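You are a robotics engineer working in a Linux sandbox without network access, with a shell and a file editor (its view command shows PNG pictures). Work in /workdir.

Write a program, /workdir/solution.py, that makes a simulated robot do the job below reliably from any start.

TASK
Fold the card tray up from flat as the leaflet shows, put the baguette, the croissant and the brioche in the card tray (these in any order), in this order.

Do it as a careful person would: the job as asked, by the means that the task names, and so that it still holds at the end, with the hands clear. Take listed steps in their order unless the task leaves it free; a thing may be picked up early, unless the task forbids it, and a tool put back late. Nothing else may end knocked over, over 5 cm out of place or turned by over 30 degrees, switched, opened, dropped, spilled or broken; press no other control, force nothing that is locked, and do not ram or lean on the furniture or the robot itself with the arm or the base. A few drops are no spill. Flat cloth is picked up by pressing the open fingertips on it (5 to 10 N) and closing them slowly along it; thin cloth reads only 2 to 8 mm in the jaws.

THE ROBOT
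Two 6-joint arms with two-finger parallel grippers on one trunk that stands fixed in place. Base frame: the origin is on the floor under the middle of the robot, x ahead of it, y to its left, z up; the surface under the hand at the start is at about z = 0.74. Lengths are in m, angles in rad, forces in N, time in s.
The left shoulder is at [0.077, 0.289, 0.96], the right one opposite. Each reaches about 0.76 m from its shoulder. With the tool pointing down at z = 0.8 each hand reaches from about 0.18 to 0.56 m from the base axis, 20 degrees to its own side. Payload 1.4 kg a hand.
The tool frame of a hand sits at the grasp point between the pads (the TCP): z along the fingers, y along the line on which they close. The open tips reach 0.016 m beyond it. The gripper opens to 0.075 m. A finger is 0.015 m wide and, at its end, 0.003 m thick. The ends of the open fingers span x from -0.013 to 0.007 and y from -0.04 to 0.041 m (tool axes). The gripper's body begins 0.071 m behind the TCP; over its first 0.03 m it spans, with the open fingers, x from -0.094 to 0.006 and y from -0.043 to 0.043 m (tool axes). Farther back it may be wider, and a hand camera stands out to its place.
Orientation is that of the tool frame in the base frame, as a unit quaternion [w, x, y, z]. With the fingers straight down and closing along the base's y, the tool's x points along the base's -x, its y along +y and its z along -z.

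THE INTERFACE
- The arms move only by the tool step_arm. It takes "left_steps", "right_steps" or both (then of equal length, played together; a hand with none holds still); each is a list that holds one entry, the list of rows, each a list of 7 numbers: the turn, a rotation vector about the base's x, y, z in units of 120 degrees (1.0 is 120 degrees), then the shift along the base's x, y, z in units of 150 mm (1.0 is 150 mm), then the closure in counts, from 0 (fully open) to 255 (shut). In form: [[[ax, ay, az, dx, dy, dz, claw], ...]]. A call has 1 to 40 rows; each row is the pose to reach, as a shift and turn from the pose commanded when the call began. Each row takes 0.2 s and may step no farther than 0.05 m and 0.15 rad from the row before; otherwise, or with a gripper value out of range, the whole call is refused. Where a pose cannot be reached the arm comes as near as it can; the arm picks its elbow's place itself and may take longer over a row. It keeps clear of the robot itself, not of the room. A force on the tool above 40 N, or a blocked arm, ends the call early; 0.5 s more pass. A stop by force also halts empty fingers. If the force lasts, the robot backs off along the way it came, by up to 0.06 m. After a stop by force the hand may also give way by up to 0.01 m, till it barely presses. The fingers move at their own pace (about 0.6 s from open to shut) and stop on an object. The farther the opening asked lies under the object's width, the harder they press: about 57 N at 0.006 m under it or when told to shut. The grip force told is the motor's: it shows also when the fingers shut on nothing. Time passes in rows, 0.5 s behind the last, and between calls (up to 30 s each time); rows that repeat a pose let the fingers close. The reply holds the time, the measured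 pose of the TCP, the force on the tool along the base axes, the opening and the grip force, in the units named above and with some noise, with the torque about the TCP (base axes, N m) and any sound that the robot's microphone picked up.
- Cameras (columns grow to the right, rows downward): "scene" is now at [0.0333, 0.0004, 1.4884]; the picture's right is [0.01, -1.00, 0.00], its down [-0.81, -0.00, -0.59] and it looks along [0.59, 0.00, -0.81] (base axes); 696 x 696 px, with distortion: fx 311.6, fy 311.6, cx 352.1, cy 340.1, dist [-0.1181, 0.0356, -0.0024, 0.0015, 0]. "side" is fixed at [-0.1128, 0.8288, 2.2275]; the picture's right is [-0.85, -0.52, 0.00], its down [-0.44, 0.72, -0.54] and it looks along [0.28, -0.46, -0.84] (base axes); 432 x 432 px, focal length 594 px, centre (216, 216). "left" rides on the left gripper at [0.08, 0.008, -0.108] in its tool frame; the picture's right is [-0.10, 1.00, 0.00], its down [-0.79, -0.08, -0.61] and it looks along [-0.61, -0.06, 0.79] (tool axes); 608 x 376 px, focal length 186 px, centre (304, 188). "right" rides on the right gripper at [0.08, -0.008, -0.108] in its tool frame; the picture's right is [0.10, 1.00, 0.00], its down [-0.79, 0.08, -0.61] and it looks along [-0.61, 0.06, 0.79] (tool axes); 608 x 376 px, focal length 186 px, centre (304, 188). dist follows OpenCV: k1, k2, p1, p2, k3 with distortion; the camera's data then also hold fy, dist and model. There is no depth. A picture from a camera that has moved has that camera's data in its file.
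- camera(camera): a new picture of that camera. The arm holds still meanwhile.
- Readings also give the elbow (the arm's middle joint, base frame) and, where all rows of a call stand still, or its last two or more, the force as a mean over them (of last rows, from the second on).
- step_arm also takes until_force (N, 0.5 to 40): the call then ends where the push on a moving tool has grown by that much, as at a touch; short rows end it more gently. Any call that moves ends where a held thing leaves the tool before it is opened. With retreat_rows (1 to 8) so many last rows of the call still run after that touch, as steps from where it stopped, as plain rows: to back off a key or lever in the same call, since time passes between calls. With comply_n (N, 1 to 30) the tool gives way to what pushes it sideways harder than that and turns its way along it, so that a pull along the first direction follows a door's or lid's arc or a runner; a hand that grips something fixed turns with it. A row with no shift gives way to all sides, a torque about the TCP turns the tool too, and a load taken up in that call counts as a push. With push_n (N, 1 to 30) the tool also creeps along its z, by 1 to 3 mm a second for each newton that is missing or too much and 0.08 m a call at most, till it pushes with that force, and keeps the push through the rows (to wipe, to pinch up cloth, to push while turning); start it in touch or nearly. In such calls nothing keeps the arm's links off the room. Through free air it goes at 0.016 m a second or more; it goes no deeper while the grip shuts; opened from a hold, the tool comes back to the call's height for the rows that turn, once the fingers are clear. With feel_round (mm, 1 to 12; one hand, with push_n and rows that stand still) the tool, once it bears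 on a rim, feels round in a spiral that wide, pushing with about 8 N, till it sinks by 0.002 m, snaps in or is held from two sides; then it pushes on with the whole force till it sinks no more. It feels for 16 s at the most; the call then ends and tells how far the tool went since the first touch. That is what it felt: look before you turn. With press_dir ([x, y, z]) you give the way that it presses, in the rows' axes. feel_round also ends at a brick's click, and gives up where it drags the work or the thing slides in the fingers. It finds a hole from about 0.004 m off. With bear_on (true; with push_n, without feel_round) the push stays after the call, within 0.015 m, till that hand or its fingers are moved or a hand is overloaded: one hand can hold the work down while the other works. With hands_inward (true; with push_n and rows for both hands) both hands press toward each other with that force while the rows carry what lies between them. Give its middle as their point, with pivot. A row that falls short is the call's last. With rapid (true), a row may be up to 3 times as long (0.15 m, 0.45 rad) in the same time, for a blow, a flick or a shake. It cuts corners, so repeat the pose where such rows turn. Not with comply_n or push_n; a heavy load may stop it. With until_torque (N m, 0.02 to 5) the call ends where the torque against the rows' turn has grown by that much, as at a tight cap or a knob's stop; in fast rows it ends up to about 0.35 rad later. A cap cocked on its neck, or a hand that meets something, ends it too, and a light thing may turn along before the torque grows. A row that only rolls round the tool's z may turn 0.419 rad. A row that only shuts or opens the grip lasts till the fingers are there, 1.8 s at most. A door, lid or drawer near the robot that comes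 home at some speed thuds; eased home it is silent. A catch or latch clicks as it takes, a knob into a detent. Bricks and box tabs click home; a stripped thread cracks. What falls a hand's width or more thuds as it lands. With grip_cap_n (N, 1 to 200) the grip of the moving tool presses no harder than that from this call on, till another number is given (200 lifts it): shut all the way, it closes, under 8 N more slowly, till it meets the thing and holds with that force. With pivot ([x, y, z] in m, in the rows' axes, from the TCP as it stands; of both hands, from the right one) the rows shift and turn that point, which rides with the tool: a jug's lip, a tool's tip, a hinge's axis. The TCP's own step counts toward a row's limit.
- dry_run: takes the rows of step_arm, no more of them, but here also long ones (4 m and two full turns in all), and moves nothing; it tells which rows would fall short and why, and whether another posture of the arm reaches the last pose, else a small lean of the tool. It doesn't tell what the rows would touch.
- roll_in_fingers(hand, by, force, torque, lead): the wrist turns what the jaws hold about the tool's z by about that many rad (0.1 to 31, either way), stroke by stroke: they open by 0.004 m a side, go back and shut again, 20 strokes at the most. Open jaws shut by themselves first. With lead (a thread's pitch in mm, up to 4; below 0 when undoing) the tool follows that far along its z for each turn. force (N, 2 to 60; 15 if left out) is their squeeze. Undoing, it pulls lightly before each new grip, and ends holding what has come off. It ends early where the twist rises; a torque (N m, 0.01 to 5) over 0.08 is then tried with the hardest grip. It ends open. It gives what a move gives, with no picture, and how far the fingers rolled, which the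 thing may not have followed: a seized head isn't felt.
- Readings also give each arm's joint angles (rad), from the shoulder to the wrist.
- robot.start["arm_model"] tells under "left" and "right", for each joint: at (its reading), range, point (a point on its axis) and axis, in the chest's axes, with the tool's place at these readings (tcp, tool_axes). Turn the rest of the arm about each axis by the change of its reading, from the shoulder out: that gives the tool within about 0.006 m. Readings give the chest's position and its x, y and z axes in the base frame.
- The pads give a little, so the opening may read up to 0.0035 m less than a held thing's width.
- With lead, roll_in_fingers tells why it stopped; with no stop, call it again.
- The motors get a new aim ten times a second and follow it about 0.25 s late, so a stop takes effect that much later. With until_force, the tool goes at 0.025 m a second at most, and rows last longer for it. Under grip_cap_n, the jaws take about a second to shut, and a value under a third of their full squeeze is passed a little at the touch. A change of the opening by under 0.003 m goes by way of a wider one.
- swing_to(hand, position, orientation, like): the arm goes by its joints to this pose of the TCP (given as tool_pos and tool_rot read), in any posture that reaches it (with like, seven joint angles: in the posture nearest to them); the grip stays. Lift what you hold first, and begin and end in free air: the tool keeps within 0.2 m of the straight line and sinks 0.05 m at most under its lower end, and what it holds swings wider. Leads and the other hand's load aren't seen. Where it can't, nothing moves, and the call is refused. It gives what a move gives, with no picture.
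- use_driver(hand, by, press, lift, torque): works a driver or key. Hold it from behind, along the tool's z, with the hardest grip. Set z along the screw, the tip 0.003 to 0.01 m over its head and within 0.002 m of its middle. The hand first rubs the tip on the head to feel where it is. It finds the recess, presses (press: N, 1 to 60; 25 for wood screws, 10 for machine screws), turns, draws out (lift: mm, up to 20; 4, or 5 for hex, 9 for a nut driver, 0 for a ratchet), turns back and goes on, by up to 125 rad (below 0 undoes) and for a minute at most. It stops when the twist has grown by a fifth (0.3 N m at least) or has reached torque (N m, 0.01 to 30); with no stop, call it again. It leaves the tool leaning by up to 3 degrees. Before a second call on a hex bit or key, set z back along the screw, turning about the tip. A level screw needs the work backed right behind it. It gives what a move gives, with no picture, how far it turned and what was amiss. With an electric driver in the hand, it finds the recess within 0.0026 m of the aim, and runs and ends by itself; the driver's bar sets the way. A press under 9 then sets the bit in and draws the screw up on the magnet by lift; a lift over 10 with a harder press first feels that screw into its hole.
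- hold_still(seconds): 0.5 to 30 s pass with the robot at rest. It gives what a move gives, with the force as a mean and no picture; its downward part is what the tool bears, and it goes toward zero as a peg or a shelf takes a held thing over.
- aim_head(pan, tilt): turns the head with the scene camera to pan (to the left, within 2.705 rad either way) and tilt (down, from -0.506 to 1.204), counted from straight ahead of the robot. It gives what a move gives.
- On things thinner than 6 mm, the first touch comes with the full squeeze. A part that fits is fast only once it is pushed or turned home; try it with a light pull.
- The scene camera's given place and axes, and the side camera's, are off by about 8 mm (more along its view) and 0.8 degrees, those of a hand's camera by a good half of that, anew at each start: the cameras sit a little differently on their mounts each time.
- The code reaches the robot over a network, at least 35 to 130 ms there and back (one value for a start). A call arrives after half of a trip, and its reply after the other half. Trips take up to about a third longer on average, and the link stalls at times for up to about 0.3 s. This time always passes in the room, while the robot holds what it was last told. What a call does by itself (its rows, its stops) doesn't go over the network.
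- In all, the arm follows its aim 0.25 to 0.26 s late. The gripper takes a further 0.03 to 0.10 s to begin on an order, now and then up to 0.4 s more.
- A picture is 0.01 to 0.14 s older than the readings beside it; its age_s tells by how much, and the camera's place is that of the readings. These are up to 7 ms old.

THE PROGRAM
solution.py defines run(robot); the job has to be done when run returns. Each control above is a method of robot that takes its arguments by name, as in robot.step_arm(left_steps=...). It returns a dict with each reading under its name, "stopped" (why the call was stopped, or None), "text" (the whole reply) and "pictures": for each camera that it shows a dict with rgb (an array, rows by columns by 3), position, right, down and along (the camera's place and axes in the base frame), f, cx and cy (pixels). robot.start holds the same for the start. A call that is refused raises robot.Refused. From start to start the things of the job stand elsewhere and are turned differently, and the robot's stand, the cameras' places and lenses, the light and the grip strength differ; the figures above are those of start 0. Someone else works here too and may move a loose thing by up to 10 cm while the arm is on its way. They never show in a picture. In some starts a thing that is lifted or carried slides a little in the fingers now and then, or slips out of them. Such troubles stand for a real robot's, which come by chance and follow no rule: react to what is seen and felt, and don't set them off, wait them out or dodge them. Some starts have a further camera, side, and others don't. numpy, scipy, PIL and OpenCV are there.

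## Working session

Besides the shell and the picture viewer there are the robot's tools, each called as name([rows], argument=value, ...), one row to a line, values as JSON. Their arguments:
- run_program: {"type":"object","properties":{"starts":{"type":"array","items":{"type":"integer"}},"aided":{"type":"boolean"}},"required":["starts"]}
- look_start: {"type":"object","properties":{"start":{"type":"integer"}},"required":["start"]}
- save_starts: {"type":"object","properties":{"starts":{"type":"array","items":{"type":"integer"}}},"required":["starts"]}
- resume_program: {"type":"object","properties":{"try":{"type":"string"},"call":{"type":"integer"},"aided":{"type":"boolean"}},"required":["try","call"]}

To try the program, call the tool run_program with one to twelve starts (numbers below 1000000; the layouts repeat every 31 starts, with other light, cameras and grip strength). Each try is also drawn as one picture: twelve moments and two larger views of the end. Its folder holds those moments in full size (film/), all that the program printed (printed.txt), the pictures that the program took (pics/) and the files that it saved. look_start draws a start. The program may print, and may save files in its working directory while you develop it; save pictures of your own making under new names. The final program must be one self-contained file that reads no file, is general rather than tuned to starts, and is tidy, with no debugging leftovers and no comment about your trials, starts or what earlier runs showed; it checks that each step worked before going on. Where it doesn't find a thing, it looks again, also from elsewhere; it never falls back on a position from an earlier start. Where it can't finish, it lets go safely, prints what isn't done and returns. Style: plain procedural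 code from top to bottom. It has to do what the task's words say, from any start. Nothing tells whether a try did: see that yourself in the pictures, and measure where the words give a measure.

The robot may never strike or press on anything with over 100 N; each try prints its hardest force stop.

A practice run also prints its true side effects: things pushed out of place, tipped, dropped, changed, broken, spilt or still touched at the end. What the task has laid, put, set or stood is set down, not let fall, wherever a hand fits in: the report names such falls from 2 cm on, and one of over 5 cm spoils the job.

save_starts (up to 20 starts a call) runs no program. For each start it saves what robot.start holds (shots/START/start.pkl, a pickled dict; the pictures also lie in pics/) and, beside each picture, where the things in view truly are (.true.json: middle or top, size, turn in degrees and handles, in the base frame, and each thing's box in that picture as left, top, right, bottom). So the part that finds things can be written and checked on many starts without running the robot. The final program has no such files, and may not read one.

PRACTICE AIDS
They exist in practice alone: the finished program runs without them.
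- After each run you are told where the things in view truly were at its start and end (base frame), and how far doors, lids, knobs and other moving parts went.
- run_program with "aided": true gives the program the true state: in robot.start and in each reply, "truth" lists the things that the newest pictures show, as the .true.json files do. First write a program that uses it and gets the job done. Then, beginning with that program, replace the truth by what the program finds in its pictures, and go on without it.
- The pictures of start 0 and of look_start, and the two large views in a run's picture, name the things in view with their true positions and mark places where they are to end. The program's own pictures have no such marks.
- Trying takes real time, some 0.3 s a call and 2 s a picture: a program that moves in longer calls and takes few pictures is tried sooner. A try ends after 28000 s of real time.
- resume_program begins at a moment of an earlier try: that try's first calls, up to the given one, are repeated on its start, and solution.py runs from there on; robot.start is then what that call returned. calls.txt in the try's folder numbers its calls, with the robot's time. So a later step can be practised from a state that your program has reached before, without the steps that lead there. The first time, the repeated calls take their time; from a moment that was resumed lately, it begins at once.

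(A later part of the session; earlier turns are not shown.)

View /workdir/v/m0.png

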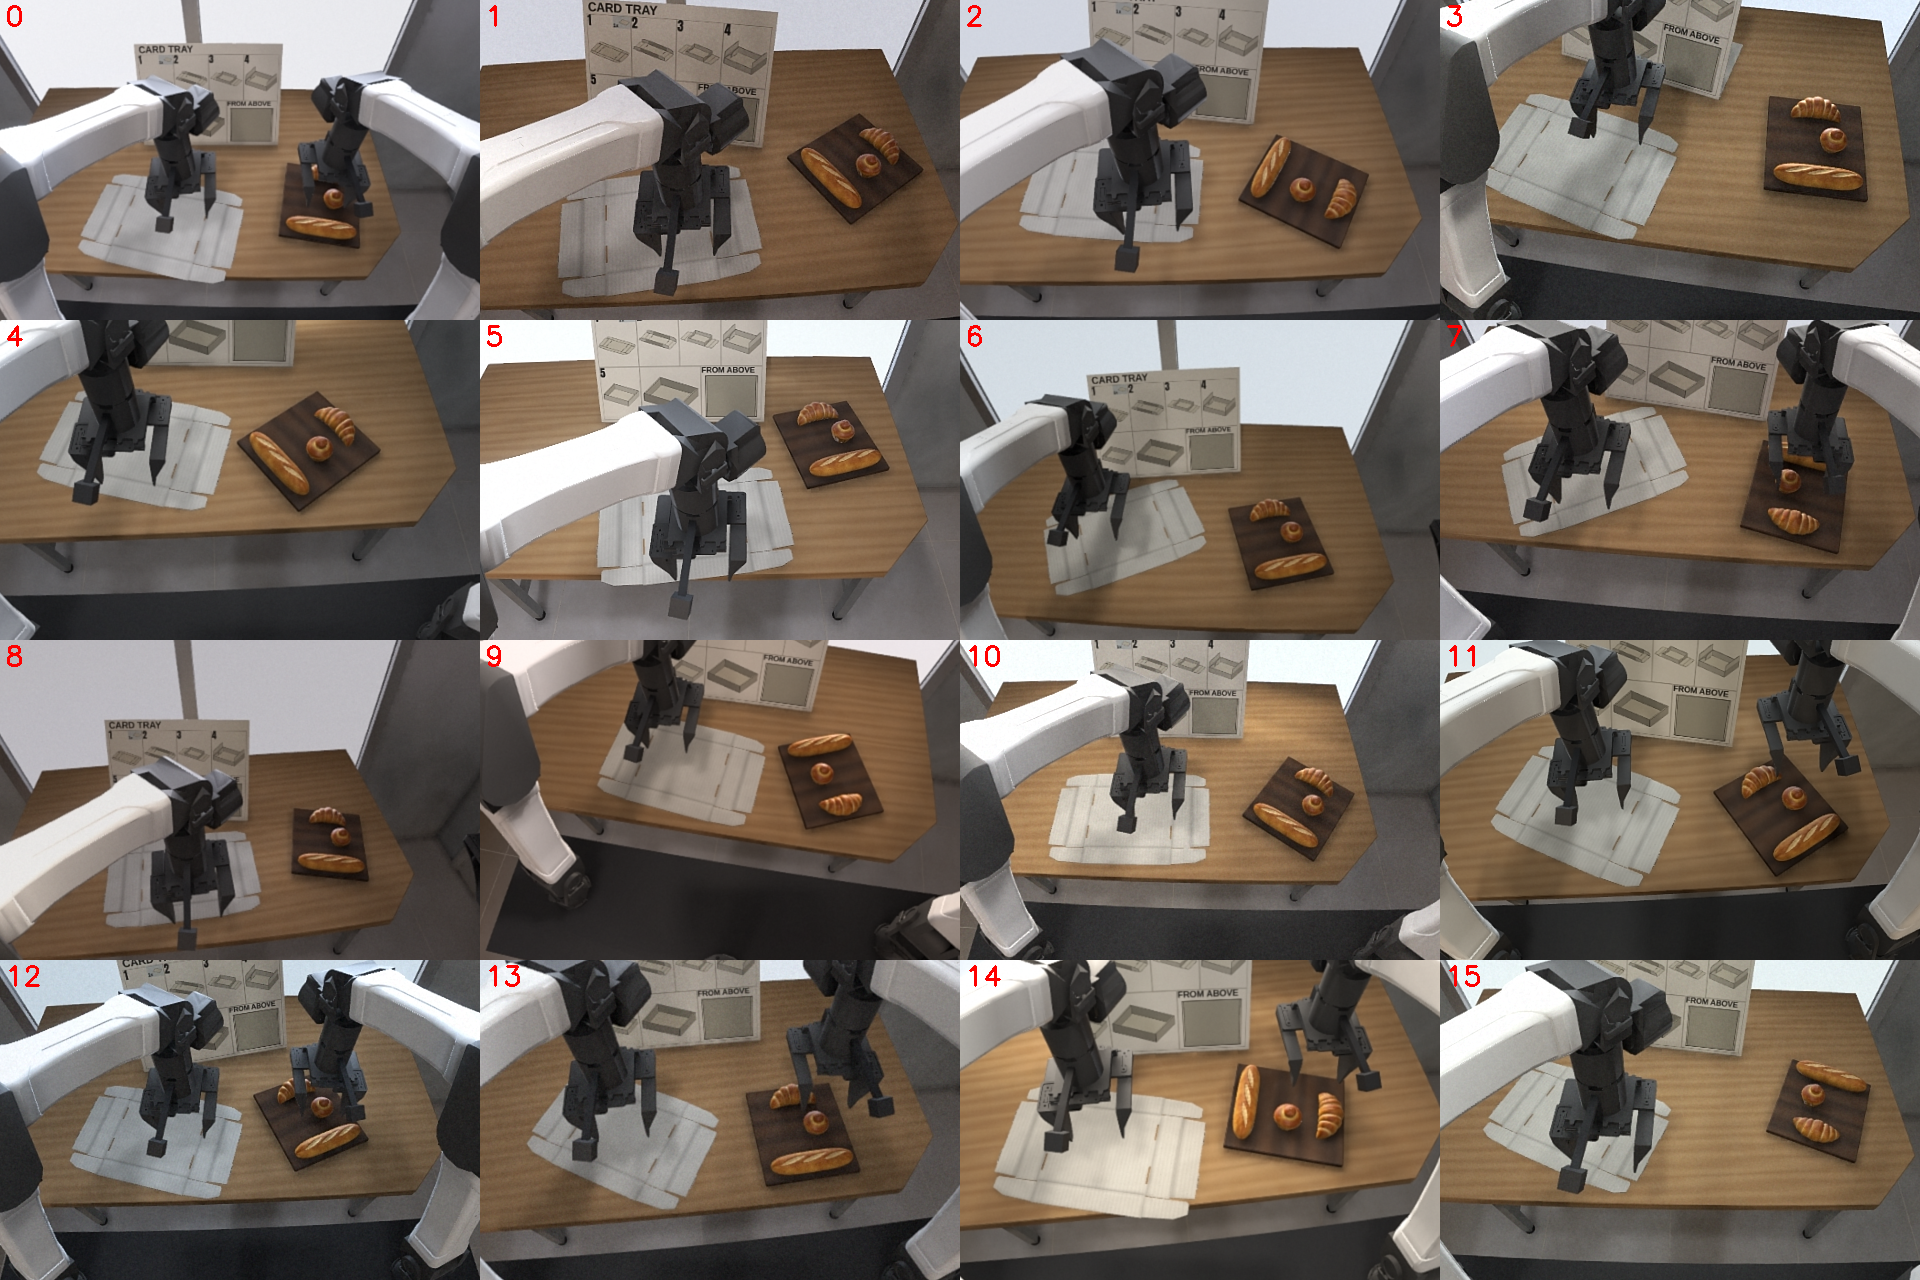

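View /workdir/v/m1.png

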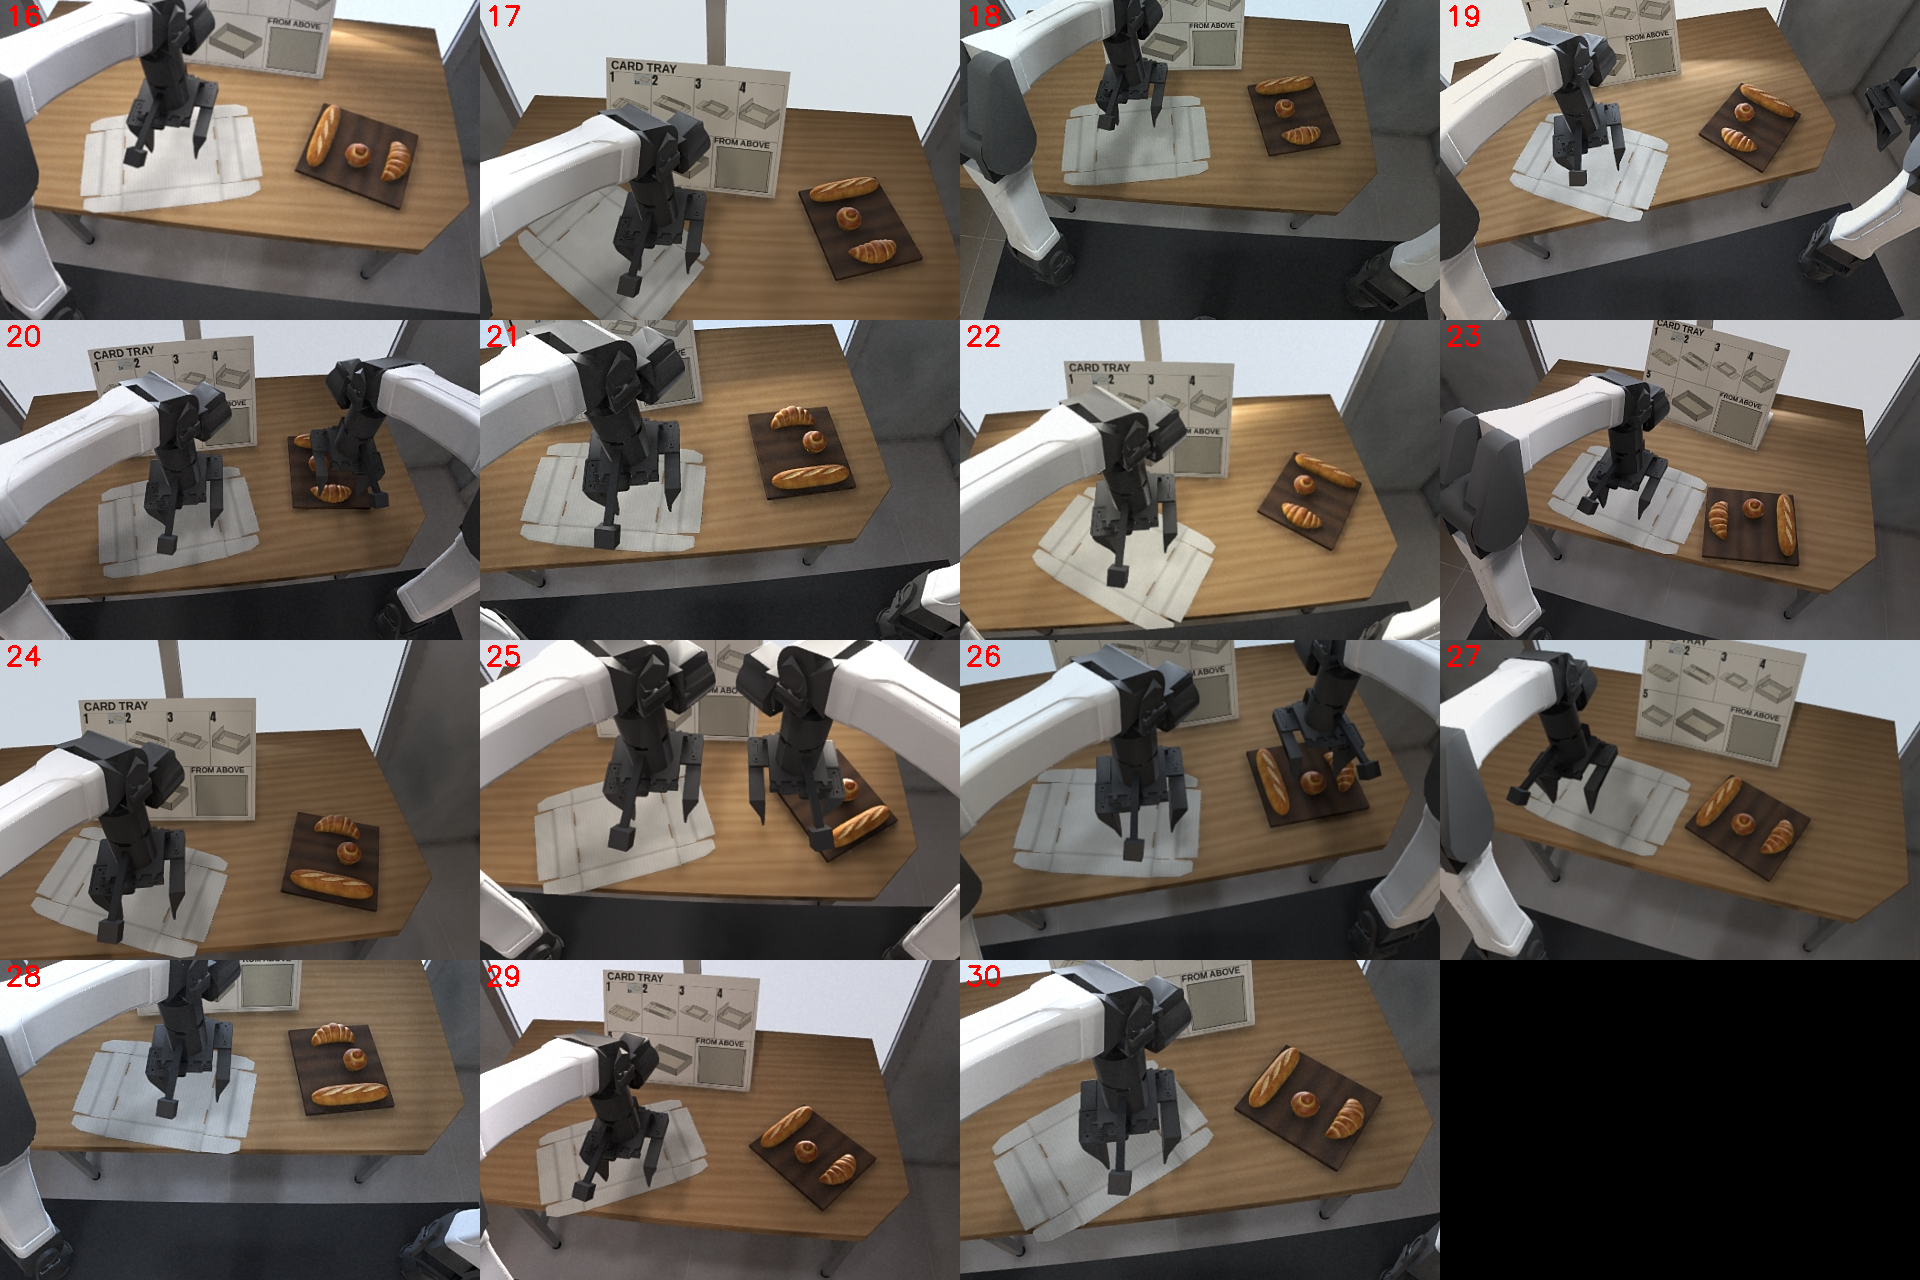

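```bash
cd /workdir; python3 - <<'E'
import pickle,json,glob,numpy as np
for s in range(31):
    d=pickle.load(open(f'shots/{s}/start.pkl','rb'))
    print(s,d['left_tool_pos'],d['right_tool_pos'],d['right_tool_rot'],d['right_joint angles'],d['head pan, tilt'])
T={}
for f in glob.glob(f'/workdir/shots/10/pics/*.true.json'):
    for t in json.load(open(f))['things']: T[t['name']]=t
for t in T.values(): t.pop('box',0); print(t)
E
cat > solution.py <<'E'
import numpy as np
from scipy.spatial.transform import Rotation as Rot
def q2R(q): return Rot.from_quat([q[1],q[2],q[3],q[0]])
def R2q(R):
    q=R.as_quat(); return [float(q[3]),float(q[0]),float(q[1]),float(q[2])]
def run(robot):
    s=robot.start
    print(dir(robot))
    down=Rot.from_matrix([[-1,0,0],[0,1,0],[0,0,-1]])
    r=robot.swing_to(hand='right',position=[0.3,-0.4,1.0],orientation=R2q(down))
    print(r['text']); print(r.keys())
    r=robot.swing_to(hand='left',position=[0.3,0.45,1.0],orientation=R2q(down))
    r=robot.camera(camera='scene'); print(r['text'])
    R=Rot.from_euler('y',-35,degrees=True)*down
    r=robot.swing_to(hand='left',position=[0.55,0.08,0.93],orientation=R2q(R))
    print(r['text'])
    r=robot.camera(camera='left')
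    r=robot.camera(camera='scene')
    r=robot.step_arm(left_steps=[[[0,0,0,0,0,0.1,255],[0,0,0,0,0,0.2,255],[0,0,0,0,0,0.2,255]]])
    print(r['text'], r['pictures'].keys())
    r=robot.camera(camera='left')
    r=robot.dry_run(left_steps=[[[0,0,0,1,0,0.1,255],[0,0,0,2,0,0.2,255],[0,0,0,3,0,0.2,255]]])
    print(r)
E
```

```text
0 [0.3176, 0.0957, 0.9511] [0.3465, -0.1856, 0.9504] [-0.003, -0.004, 1.0, 0.006] [0.328, 0.304, 0.0, 1.593, 1.246, 1.559, 0.321] [0.005, 0.942]
1 [0.2717, 0.0272, 0.9534] [0.2134, -0.5129, 1.0021] [-0.001, 0.005, 1.0, -0.006] [-0.819, 0.066, 0.0, 1.67, 1.398, 1.581, -0.808] [-0.073, 0.972]
2 [0.2594, 0.0808, 1.0026] [0.2568, -0.4675, 0.9946] [-0.002, 0.005, 1.0, -0.004] [-0.604, 0.079, 0.0, 1.686, 1.374, 1.58, -0.593] [-0.012, 0.991]
3 [0.3599, 0.1623, 0.9512] [0.2782, -0.4403, 0.9921] [-0.004, 0.005, 1.0, -0.003] [-0.489, 0.099, 0.0, 1.674, 1.372, 1.578, -0.478] [0.147, 1.061]
4 [0.2987, 0.1467, 0.985] [0.2686, -0.4538, 1.0055] [-0.002, 0.005, 1.0, -0.004] [-0.543, 0.093, 0.0, 1.628, 1.419, 1.58, -0.532] [-0.045, 1.093]
5 [0.2698, 0.042, 0.9519] [0.2338, -0.494, 1.0162] [-0.003, 0.005, 1.0, -0.005] [-0.723, 0.08, 0.0, 1.599, 1.459, 1.583, -0.712] [-0.01, 0.949]
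6 [0.3594, 0.227, 0.9527] [0.2728, -0.4512, 0.9496] [-0.01, 0.005, 1.0, 0.002] [-0.531, 0.124, 0.0, 1.819, 1.218, 1.576, -0.52] [0.03, 0.878]
7 [0.2892, 0.1699, 0.9809] [0.3591, -0.1615, 0.9515] [-0.001, -0.004, 1.0, 0.004] [0.38, 0.38, 0.0, 1.484, 1.276, 1.562, 0.372] [0.066, 1.031]
8 [0.2703, 0.038, 0.9938] [0.2244, -0.5071, 0.9948] [-0.001, 0.005, 1.0, -0.002] [-0.782, 0.082, 0.0, 1.681, 1.377, 1.574, -0.771] [-0.12, 0.831]
9 [0.3509, 0.1786, 0.9516] [0.3211, -0.5322, 0.9529] [0.003, 0.007, 1.0, -0.006] [-0.649, 0.422, 0.0, 1.415, 1.29, 1.576, -0.635] [0.166, 1.169]
10 [0.3167, 0.0976, 0.9522] [0.3091, -0.5437, 0.9529] [0.004, 0.006, 1.0, -0.005] [-0.693, 0.415, 0.0, 1.426, 1.286, 1.574, -0.682] [0.028, 1.058]
11 [0.306, 0.1284, 0.9519] [0.3378, -0.2025, 0.9826] [-0.001, -0.004, 1.0, 0.004] [0.291, 0.244, 0.0, 1.541, 1.356, 1.562, 0.284] [-0.052, 1.112]
12 [0.3181, 0.0984, 0.9515] [0.3548, -0.1683, 0.952] [-0.003, -0.004, 1.0, 0.005] [0.367, 0.356, 0.0, 1.517, 1.271, 1.559, 0.358] [-0.04, 1.049]
13 [0.3109, 0.1177, 0.9959] [0.3327, -0.21, 0.9928] [-0.002, -0.004, 1.0, 0.004] [0.272, 0.222, 0.0, 1.529, 1.393, 1.56, 0.264] [-0.082, 1.061]
14 [0.3155, 0.1022, 0.9526] [0.3761, -0.2427, 0.9518] [-0.001, -0.003, 1.0, 0.005] [0.154, 0.36, 0.0, 1.511, 1.271, 1.56, 0.148] [-0.136, 1.079]
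15 [0.2583, 0.0919, 1.0195] [0.3071, -0.5456, 0.9544] [0.002, 0.005, 1.0, -0.008] [-0.698, 0.414, 0.0, 1.426, 1.292, 1.581, -0.688] [0.021, 1.009]
16 [0.3562, 0.1701, 0.9512] [0.3343, -0.5107, 0.9528] [0.003, 0.006, 1.0, -0.005] [-0.583, 0.419, 0.0, 1.424, 1.288, 1.576, -0.571] [0.124, 1.045]
17 [0.3084, 0.1248, 0.9524] [0.2653, -0.4559, 0.982] [-0.01, 0.006, 1.0, 0.0] [-0.553, 0.099, 0.0, 1.716, 1.342, 1.581, -0.541] [0.073, 0.869]
18 [0.3573, 0.1698, 0.9521] [0.3318, -0.5199, 0.9538] [0.003, 0.006, 1.0, -0.007] [-0.606, 0.429, 0.0, 1.405, 1.295, 1.58, -0.593] [0.065, 1.138]
19 [0.3232, 0.0701, 0.9534] [0.2269, -0.5021, 0.9865] [-0.003, 0.004, 1.0, -0.001] [-0.763, 0.079, 0.0, 1.717, 1.346, 1.576, -0.754] [-0.232, 1.094]
20 [0.2669, 0.06, 0.9737] [0.3154, -0.2359, 0.95] [-0.002, -0.002, 1.0, 0.004] [0.206, 0.138, 0.0, 1.796, 1.208, 1.562, 0.202] [-0.094, 1.044]
21 [0.2576, 0.092, 0.9948] [0.2551, -0.4748, 0.9789] [0.0, 0.004, 1.0, -0.002] [-0.632, 0.091, 0.0, 1.735, 1.314, 1.573, -0.623] [-0.082, 1.091]
22 [0.2634, 0.0686, 0.9954] [0.222, -0.5091, 1.0169] [-0.001, 0.006, 1.0, -0.003] [-0.791, 0.089, 0.0, 1.587, 1.464, 1.576, -0.778] [-0.077, 0.963]
23 [0.3371, 0.2064, 0.9503] [0.3671, -0.4602, 0.9528] [0.004, 0.007, 1.0, -0.007] [-0.426, 0.433, 0.0, 1.403, 1.292, 1.58, -0.412] [0.236, 0.969]
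24 [0.316, 0.1015, 0.9819] [0.2507, -0.4787, 0.9765] [0.0, 0.005, 1.0, 0.0] [-0.651, 0.087, 0.0, 1.749, 1.306, 1.571, -0.641] [-0.086, 0.82]
25 [0.2535, 0.1023, 1.0191] [0.2542, -0.0908, 1.0156] [-0.004, -0.008, 1.0, 0.003] [0.717, 0.183, 0.0, 1.484, 1.475, 1.56, 0.702] [0.021, 1.089]
26 [0.2726, 0.0188, 0.9732] [0.3373, -0.2741, 0.9508] [0.0, -0.002, 1.0, 0.005] [0.077, 0.197, 0.0, 1.724, 1.22, 1.56, 0.073] [-0.168, 1.07]
27 [0.3406, 0.323, 0.9731] [0.3038, -0.3859, 0.9472] [-0.01, 0.004, 1.0, -0.003] [-0.284, 0.131, 0.0, 1.819, 1.208, 1.583, -0.276] [0.269, 0.955]
28 [0.3219, 0.0766, 0.9515] [0.249, -0.4815, 0.9836] [-0.003, 0.003, 1.0, -0.005] [-0.656, 0.087, 0.0, 1.723, 1.33, 1.581, -0.649] [-0.003, 1.155]
29 [0.3344, 0.2057, 0.9499] [0.355, -0.4843, 0.9526] [0.005, 0.006, 1.0, -0.005] [-0.497, 0.433, 0.0, 1.403, 1.292, 1.574, -0.485] [0.103, 0.897]
30 [0.2695, 0.0427, 0.9524] [0.288, -0.563, 0.9535] [0.003, 0.006, 1.0, -0.005] [-0.768, 0.405, 0.0, 1.442, 1.285, 1.574, -0.756] [-0.129, 1.072]
{'name': 'card tray', 'centre': [0.423, 0.191, 0.741], 'size': [0.221, 0.177, 0.002], 'yaw': -89.0, 'tilt': 0, 'foot_top_z': [0.74, 0.742]}
{'name': 'baguette', 'centre': [0.392, -0.198, 0.77], 'size': [0.044, 0.18, 0.037], 'yaw': -36.0, 'tilt': 0, 'foot_top_z': [0.752, 0.789]}
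{'name': 'card tray inside', 'top': [0.427, 0.191, 0.742], 'size': [0.182, 0.151], 'yaw': -89.0}
{'name': 'croissant', 'centre': [0.534, -0.3, 0.771], 'size': [0.051, 0.111, 0.037], 'yaw': -36.0, 'tilt': 0, 'foot_top_z': [0.752, 0.789]}
{'name': 'brioche', 'centre': [0.444, -0.273, 0.78], 'size': [0.055, 0.055, 0.056], 'yaw': -36.0, 'tilt': 0, 'foot_top_z': [0.752, 0.808]}
{'name': 'card tray right front ear', 'centre': [0.316, 0.041, 0.741], 'handles': [[0.321, 0.004, 0.741]], 'moves': 'turns', 'axis': [-1.0, -0.02, 0.0], 'pivot': [0.314, 0.081, 0.741], 'now': 0.0, 'shut_open': [90.0, 0.0]}
{'name': 'card tray front wall', 'centre': [0.312, 0.189, 0.741], 'moves': 'turns', 'axis': [-0.02, 1.0, 0.0], 'pivot': [0.334, 0.189, 0.741], 'now': 0.0, 'shut_open': [90.0, 0.0]}
{'name': 'card tray right outer wall', 'centre': [0.425, 0.058, 0.741], 'moves': 'turns', 'axis': [-1.0, -0.02, 0.0], 'pivot': [0.425, 0.08, 0.741], 'now': 0.0, 'shut_open': [90.0, 0.0]}
{'name': 'card tray right wall top', 'centre': [0.426, 0.034, 0.741], 'moves': 'turns', 'axis': [-1.0, -0.02, 0.0], 'pivot': [0.425, 0.036, 0.741], 'now': 0.0, 'shut_open': [90.0, 0.0]}
{'name': 'card tray right inner wall', 'centre': [0.426, 0.01, 0.741], 'handles': [[0.426, -0.004, 0.741]], 'moves': 'turns', 'axis': [-1.0, -0.02, 0.0], 'pivot': [0.426, 0.031, 0.741], 'now': 0.0, 'shut_open': [90.0, 0.0]}
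{'name': 'card tray right back ear', 'centre': [0.534, 0.045, 0.741], 'handles': [[0.531, 0.008, 0.741]], 'moves': 'turns', 'axis': [-1.0, -0.02, 0.0], 'pivot': [0.536, 0.085, 0.741], 'now': 0.0, 'shut_open': [90.0, 0.0]}
{'name': 'card tray back wall', 'centre': [0.533, 0.193, 0.741], 'moves': 'turns', 'axis': [0.02, -1.0, 0.0], 'pivot': [0.511, 0.193, 0.741], 'now': 0.0, 'shut_open': [90.0, 0.0]}
{'name': 'card tray left front ear', 'centre': [0.311, 0.337, 0.741], 'handles': [[0.314, 0.374, 0.741]], 'moves': 'turns', 'axis': [1.0, 0.02, 0.0], 'pivot': [0.31, 0.297, 0.741], 'now': 0.0, 'shut_open': [90.0, 0.0]}
{'name': 'card tray left outer wall', 'centre': [0.42, 0.324, 0.741], 'moves': 'turns', 'axis': [1.0, 0.02, 0.0], 'pivot': [0.42, 0.302, 0.741], 'now': 0.0, 'shut_open': [90.0, 0.0]}
{'name': 'card tray left wall top', 'centre': [0.42, 0.348, 0.741], 'moves': 'turns', 'axis': [1.0, 0.02, 0.0], 'pivot': [0.42, 0.346, 0.741], 'now': 0.0, 'shut_open': [90.0, 0.0]}
{'name': 'card tray left inner wall', 'centre': [0.419, 0.372, 0.741], 'handles': [[0.419, 0.386, 0.741]], 'moves': 'turns', 'axis': [1.0, 0.02, 0.0], 'pivot': [0.42, 0.351, 0.741], 'now': 0.0, 'shut_open': [90.0, 0.0]}
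```

run_program(starts=[0], aided=true)

```text
start 0: the program ran to its end; ended at 6 s after 9 calls; force stops 0; side effects: none; picture: runs/003_start0/film.png
truly, at the start (base frame, m): card tray middle [0.397, 0.194, 0.741], turned -101.0 degrees; baguette middle [0.378, -0.218, 0.77], turned -10.0 degrees; card tray inside top [0.401, 0.193, 0.742], turned -101.0 degrees; croissant middle [0.551, -0.247, 0.771], turned -10.0 degrees; brioche middle [0.458, -0.262, 0.78], turned -10.0 degrees; card tray right front ear middle [0.263, 0.069, 0.741], turned to 0.0 degrees (shut 90.0, open 0.0); card tray right outer wall middle [0.373, 0.064, 0.741], turned to 0.0 degrees (shut 90.0, open 0.0); card tray right wall top middle [0.368, 0.04, 0.741], turned to 0.0 degrees (shut 90.0, open 0.0); card tray right inner wall middle [0.364, 0.016, 0.741], turned to 0.0 degrees (shut 90.0, open 0.0); wooden bread board middle [0.465, -0.233, 0.746], turned -10.0 degrees; card tray front wall middle [0.289, 0.215, 0.741], turned to 0.0 degrees (shut 90.0, open 0.0); card tray right back ear middle [0.477, 0.028, 0.741], turned to 0.0 degrees (shut 90.0, open 0.0); card tray back wall middle [0.506, 0.174, 0.741], turned to 0.0 degrees (shut 90.0, open 0.0); card tray left outer wall middle [0.422, 0.325, 0.741], turned to 0.0 degrees (shut 90.0, open 0.0); card tray left front ear middle [0.318, 0.36, 0.741], turned to 0.0 degrees (shut 90.0, open 0.0); card tray left wall top middle [0.427, 0.349, 0.741], turned to 0.0 degrees (shut 90.0, open 0.0)
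truly, at the end (base frame, m): card tray middle [0.397, 0.194, 0.741], turned -101.0 degrees; baguette middle [0.378, -0.218, 0.77], turned -10.0 degrees; card tray inside top [0.401, 0.193, 0.742], turned -101.0 degrees; croissant middle [0.551, -0.247, 0.771], turned -10.0 degrees; brioche middle [0.458, -0.262, 0.78], turned -10.0 degrees; card tray right back ear middle [0.477, 0.028, 0.741], turned to 0.0 degrees (shut 90.0, open 0.0); card tray back wall middle [0.506, 0.174, 0.741], turned to 0.0 degrees (shut 90.0, open 0.0); card tray leaflet middle [0.766, 0.085, 0.873], turned -89.0 degrees; card tray right outer wall middle [0.373, 0.064, 0.741], turned to 0.0 degrees (shut 90.0, open 0.0); card tray right wall top middle [0.368, 0.04, 0.741], turned to 0.0 degrees (shut 90.0, open 0.0); card tray right inner wall middle [0.364, 0.016, 0.741], turned to 0.0 degrees (shut 90.0, open 0.0); card tray left back ear middle [0.532, 0.319, 0.741], turned to 0.0 degrees (shut 90.0, open 0.0); wooden bread board middle [0.465, -0.233, 0.746], turned -10.0 degrees; card tray left outer wall middle [0.422, 0.325, 0.741], turned to 0.0 degrees (shut 90.0, open 0.0); card tray right front ear middle [0.263, 0.069, 0.741], turned to 0.0 degrees (shut 90.0, open 0.0); card tray front wall middle [0.289, 0.215, 0.741], turned to 0.0 degrees (shut 90.0, open 0.0)
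truly, parts that move: card tray right front ear turns from 90 (shut) to 0 (open) degrees: 0 at the start, 0 to 0 on the way, 0 at the end; card tray right outer wall turns from 90 (shut) to 0 (open) degrees: 0 at the start, 0 to 0 on the way, 0 at the end; card tray right wall top turns from 90 (shut) to 0 (open) degrees: 0 at the start, 0 to 0 on the way, 0 at the end; card tray right inner wall turns from 90 (shut) to 0 (open) degrees: 0 at the start, 0 to 0 on the way, 0 at the end; card tray front wall turns from 90 (shut) to 0 (open) degrees: 0 at the start, 0 to 0 on the way, 0 at the end; card tray right back ear turns from 90 (shut) to 0 (open) degrees: 0 at the start, 0 to 0 on the way, 0 at the end; card tray back wall turns from 90 (shut) to 0 (open) degrees: 0 at the start, 0 to 0 on the way, 0 at the end; card tray left outer wall turns from 90 (shut) to 0 (open) degrees: 0 at the start, 0 to 0 on the way, 0 at the end
ray inside', 'top': [0.401, 0.193, 0.742], 'size': [0.182, 0.151], 'yaw': -101.0}, {'name': 'croissant', 'centre': [0.551, -0.247, 0.771], 'size': [0.051, 0.111, 0.037], 'yaw': -10.0, 'tilt': 0, 'foot_top_z': [0.752, 0.789]}, {'name': 'brioche', 'centre': [0.458, -0.262, 0.78], 'size': [0.055, 0.055, 0.056], 'yaw': -10.0, 'tilt': 0, 'foot_top_z': [0.752, 0.808]}, {'name': 'card tray right back ear', 'centre': [0.477, 0.028, 0.741], 'handles': [[0.466, -0.007, 0.741]], 'moves': 'turns', 'axis': [-0.98, 0.19, 0.0], 'pivot': [0.486, 0.067, 0.741], 'now': 0.0, 'shut_open': [90.0, 0.0]}, {'name': 'card tray back wall', 'centre': [0.506, 0.174, 0.741], 'moves': 'turns', 'axis': [-0.19, -0.98, 0.0], 'pivot': [0.484, 0.178, 0.741], 'now': 0.0, 'shut_open': [90.0, 0.0]}, {'name': 'card tray leaflet', 'centre': [0.766, 0.085, 0.873], 'size': [0.42, 0.193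, 0.265], 'yaw': -89.0, 'tilt': 0, 'foot_top_z': [0.74, 1.005]}, {'name': 'card tray right outer wall', 'centre': [0.373, 0.064, 0.741], 'moves': 'turns', 'axis': [-0.98, 0.19, 0.0], 'pivot': [0.377, 0.085, 0.741], 'now': 0.0, 'shut_open': [90.0, 0.0]}, {'name': 'card tray right wall top', 'centre': [0.368, 0.04, 0.741], 'moves': 'turns', 'axis': [-0.98, 0.19, 0.0], 'pivot': [0.368, 0.042, 0.741], 'now': 0.0, 'shut_open': [90.0, 0.0]}, {'name': 'card tray right inner wall', 'centre': [0.364, 0.016, 0.741], 'handles': [[0.361, 0.003, 0.741]], 'moves': 'turns', 'axis': [-0.98, 0.19, 0.0], 'pivot': [0.368, 0.037, 0.741], 'now': 0.0, 'shut_open': [90.0, 0.0]}, {'name': 'card tray left back ear', 'centre': [0.532, 0.319, 0.741], 'handles': [[0.535, 0.356, 0.741]], 'moves': 'turns', 'axis': [0.98, -0.19, 0.0], 'pivot': [0.527, 0.28, 0.741], 'now': 0.0, 'shut_open': [90.0, 0.0]}, {'name': 'wooden bread board', 'centre': [0.465, -0.233, 0.746], 'size': [0.24, 0.21, 0.012], 'yaw': -10.0, 'tilt': 0, 'foot_top_z': [0.74, 0.752]}, {'name': 'card tray left outer wall', 'centre': [0.422, 0.325, 0.741], 'moves': 'turns', 'axis': [0.98, -0.19, 0.0], 'pivot': [0.418, 0.303, 0.741], 'now': 0.0, 'shut_open': [90.0, 0.0]}, {'name': 'card tray right front ear', 'centre': [0.263, 0.069, 0.741], 'handles': [[0.26, 0.032, 0.741]], 'moves': 'turns', 'axis': [-0.98, 0.19, 0.0], 'pivot': [0.268, 0.108, 0.741], 'now': 0.0, 'shut_open': [90.0, 0.0]}, {'name': 'card tray front wall', 'centre': [0.289, 0.215, 0.741], 'moves': 'turns', 'axis': [0.19, 0.98, 0.0], 'pivot': [0.31, 0.211, 0.741], 'now': 0.0, 'shut_open': [90.0, 0.0]}], 'pictures': {}}
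```

```bash
cd /workdir; ls runs/003_start0 runs/003_start0/pics runs/003_start0/film; cut -c1-700 runs/003_start0/printed.txt; cat runs/003_start0/calls.txt | cut -c1-300
```

```text
runs/003_start0:
calls.txt
film
film.png
pics
printed.txt
solution.py

runs/003_start0/film:
00_0s.png
01_0s.png
02_3s.png
03_3s.png
04_3s.png
05_3s.png
06_4s.png
07_4s.png
08_4s.png
09_4s.png
10_6s.png
11_6s.png

runs/003_start0/pics:
000_left.json
000_left.png
000_right.json
000_right.png
000_scene.json
000_scene.png
000_side.json
000_side.png
003_scene.json
003_scene.png
005_left.json
005_left.png
006_scene.json
006_scene.png
008_left.json
008_left.png
['Refused', '__class__', '__delattr__', '__dict__', '__dir__', '__doc__', '__eq__', '__firstlineno__', '__format__', '__ge__', '__getattr__', '__getattribute__', '__getstate__', '__gt__', '__hash__', '__init__', '__init_subclass__', '__le__', '__lt__', '__module__', '__ne__', '__new__', '__reduce__', '__reduce_ex__', '__repr__', '__setattr__', '__sizeof__', '__static_attributes__', '__str__', '__subclasshook__', '__weakref__', '_answer', '_n', 'start']
t: 1.2
left_tool_pos: [0.3175, 0.0955, 0.9511]
left_tool_rot: [-0.002, 0.005, 1.0, -0.005]
left_wrist_force: [0.1, 0.7, 0.3]
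left_wrist_torque: [0.01, 0.03, -0.01]
left_opening: 0.075
left_gripper_force: 0.1
left_joint angles: [0.592, 0.356, 0.0, 1.518, 1.264, 1.56, 0.581]
left_elbow: [0.153, 0.237, 1.2069]
right_tool_pos: [0.3072, -0.4011, 0.9998]
right_tool_rot: [0.01, 0.019, 1.0, -0.005]
right_wrist_force: [3.5, -2.5, 2.2]
right_wrist_torque: [0.0, -0.06, -0.05]
right_opening: 0.075
right_gripper_force: 0.0
right_joint angles: [-0.339, 0.122, 0.0, 1.614, 1.384, 1.573, -0.3]
right_elbow: [0.1091, -0.3171, 1.2219]
chest position: [-0.0001, -0.0001, 0.96]
chest axes: [[1.0, -0.0001, 0.0], [0.0001, 1.0, 0.0], [0.0, 0.0, 1.0]]
head pan, tilt: [0.005, 0.942]
dict_keys(['stopped', 'text', 't', 'left_tool_pos', 'left_tool_rot', 'left_wrist_force', 'left_wrist_torque', 'left_opening', 'left_gripper_force', 'left_joint angles', 'left_elbow', 'right_tool_pos', 'right_tool_rot', 'right_wrist_force', 'right_wrist_torque', 'right_opening', 'right_gripper_force', 'right_joint angles', 'right_elbow', 'chest position', 'chest axes', 'head pan, tilt', 'truth', 'pictures'])
taken
t: 4.2
left_tool_pos: [0.5355, 0.0714, 0.929]
left_tool_rot: [0.282, 0.033, 0.959, -0.004]
left_wrist_force: [-6.4, 2.9, -1.9]
left_wrist_torque: [0.02, 0.08, -0.09]
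left_opening: 0.075
left_gripper_force: 0.0
left_joint angles: [0.492, 0.7, 0.0, 1.133, 0.782, 1.805, 0.361]
left_elbow: [0.2272, 0.2098, 1.162]
right_tool_pos: [0.3039, -0.4024, 0.9998]
right_tool_rot: [0.004, 0.003, 1.0, -0.003]
right_wrist_force: [3.3, -1.8, 2.2]
right_wrist_torque: [-0.05, -0.01, -0.02]
right_opening: 0.075
right_gripper_force: 0.0
right_joint angles: [-0.342, 0.12, 0.0, 1.618, 1.395, 1.573, -0.335]
right_elbow: [0.1091, -0.3171, 1.2219]
chest position: [-0.0001, -0.0001, 0.96]
chest axes: [[1.0, -0.0001, 0.0], [0.0001, 1.0, 0.0], [0.0, 0.0, 1.0]]
head pan, tilt: [0.005, 0.942]
t: 5.5
left_tool_pos: [0.5491, 0.0773, 0.9618]
left_tool_rot: [0.306, 0.004, 0.952, -0.007]
left_wrist_force: [-6.3, 2.8, -2.5]
left_wrist_torque: [-0.06, -0.05, -0.03]
left_opening: 0.0
left_gripper_force: 43.6
left_joint angles: [0.475, 0.702, 0.0, 1.018, 0.852, 1.826, 0.391]
left_elbow: [0.229, 0.213, 1.1621]
right_tool_pos: [0.304, -0.4022, 0.9997]
right_tool_rot: [0.004, 0.003, 1.0, -0.003]
right_wrist_force: [2.9, -1.0, 1.4]
right_wrist_torque: [-0.02, 0.0, -0.03]
right_opening: 0.075
right_gripper_force: 0.1
right_joint angles: [-0.34, 0.12, 0.0, 1.618, 1.395, 1.573, -0.335]
right_elbow: [0.1091, -0.3171, 1.2219]
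left joints allow a turn about the tool's z of: [2.443, -1.571]
chest position: [-0.0001, -0.0001, 0.96]
chest axes: [[1.0, 0.0, 0.0], [0.0, 1.0, 0.0], [0.0, 0.0, 1.0]]
head pan, tilt: [0.005, 0.942] dict_keys([])
{'stopped': None, 'text': "left hand would fall short: row 1, 2, 3 (row 1: the arm can't take that pose from this posture; short by 0.107 m and 0.0 rad; no clear posture reaches the last pose from here)", 'left hand would fall short': "row 1, 2, 3 (row 1: the arm can't take that pose from this posture; short by 0.107 m and 0.0 rad; no clear posture reaches the last pose from here)", 'truth': [{'name': 'card tray', 'centre': [0.397, 0.194, 0.741], 'size': [0.221, 0.177, 0.002], 'yaw': -101.0, 'tilt': 0, 'foot_top_z': [0.74, 0.742]}, {'name': 'baguette', 'centre': [0.378, -0.218, 0.77], 'size': [0.044, 0.18, 0.037], 'yaw': -10.0, 'tilt': 0, 'foot_top_z': [0.752, 0.789]}, {'name': 'card tray in
1 1.2 s swing_to
2 2.7 s swing_to
3 2.8 s camera
4 4.2 s swing_to
5 4.2 s camera
6 4.3 s camera
7 5.5 s step_arm
8 5.6 s camera
9 5.7 s dry_run
```

```bash
cd /workdir; python3 - <<'E'
import cv2
a=cv2.imread('runs/003_start0/pics/005_left.png')[::-1,::-1]
b=cv2.imread('runs/003_start0/pics/003_scene.png')[200:330,230:410]
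cv2.imwrite('v/a.png',cv2.resize(a,None,fx=2,fy=2,interpolation=cv2.INTER_CUBIC))
cv2.imwrite('v/b.png',cv2.resize(b,None,fx=6,fy=6,interpolation=cv2.INTER_CUBIC))
print(cv2.imread('runs/003_start0/film/11_6s.png').shape,cv2.imread('runs/003_start0/film.png').shape)
E
```

```text
(400, 640, 3) (1000, 1280, 3)
```

View /workdir/v/a.png

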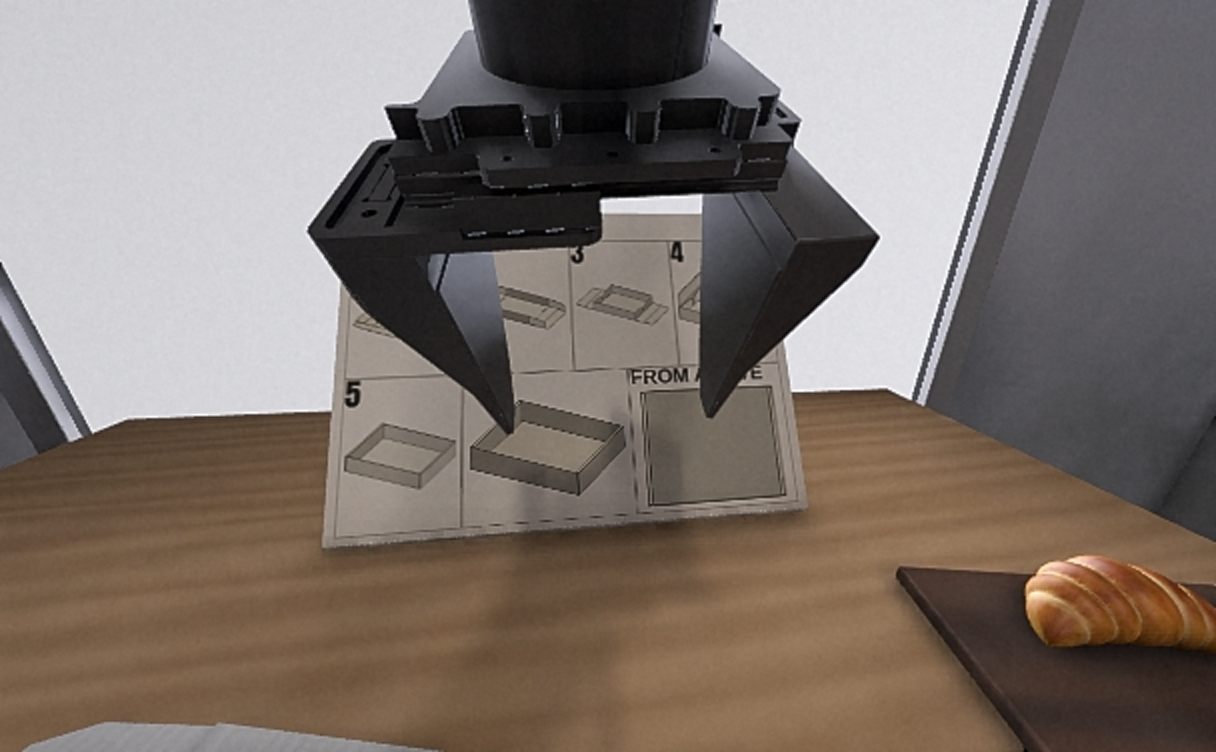

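View /workdir/runs/003_start0/film.png

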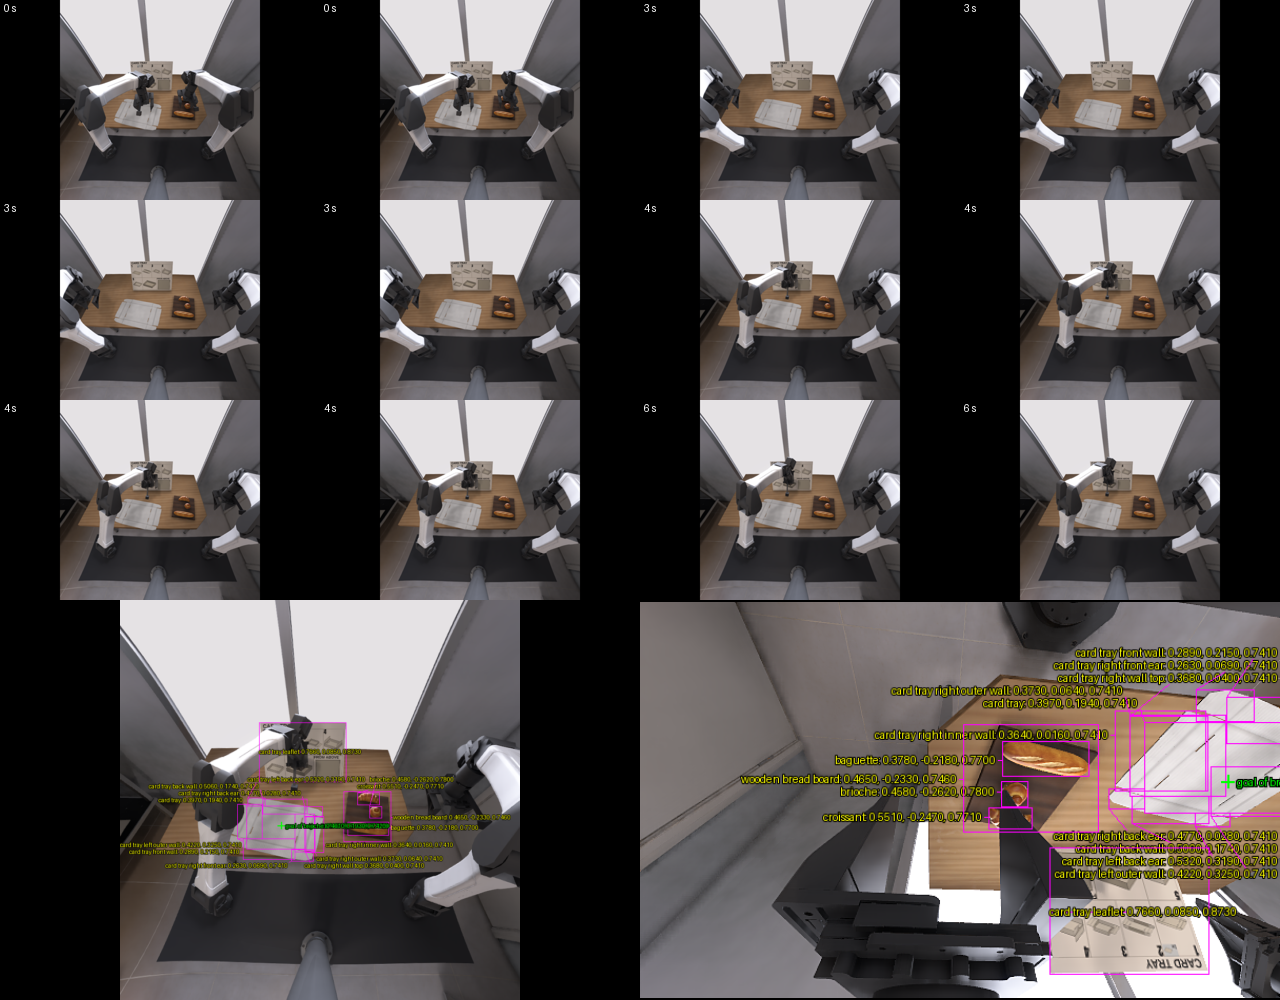

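```bash
cd /workdir; python3 - <<'E'
import cv2,numpy as np
a=cv2.imread('shots/5/pics/000_scene.png')[140:280,220:400]
b=cv2.imread('runs/003_start0/pics/008_left.png')[::-1,::-1][110:290,150:420]
cv2.imwrite('v/b.png',np.hstack([cv2.resize(a,(900,700),interpolation=cv2.INTER_CUBIC),cv2.resize(b,(1050,700),interpolation=cv2.INTER_CUBIC)]))
E
```

```text
(no output)
```

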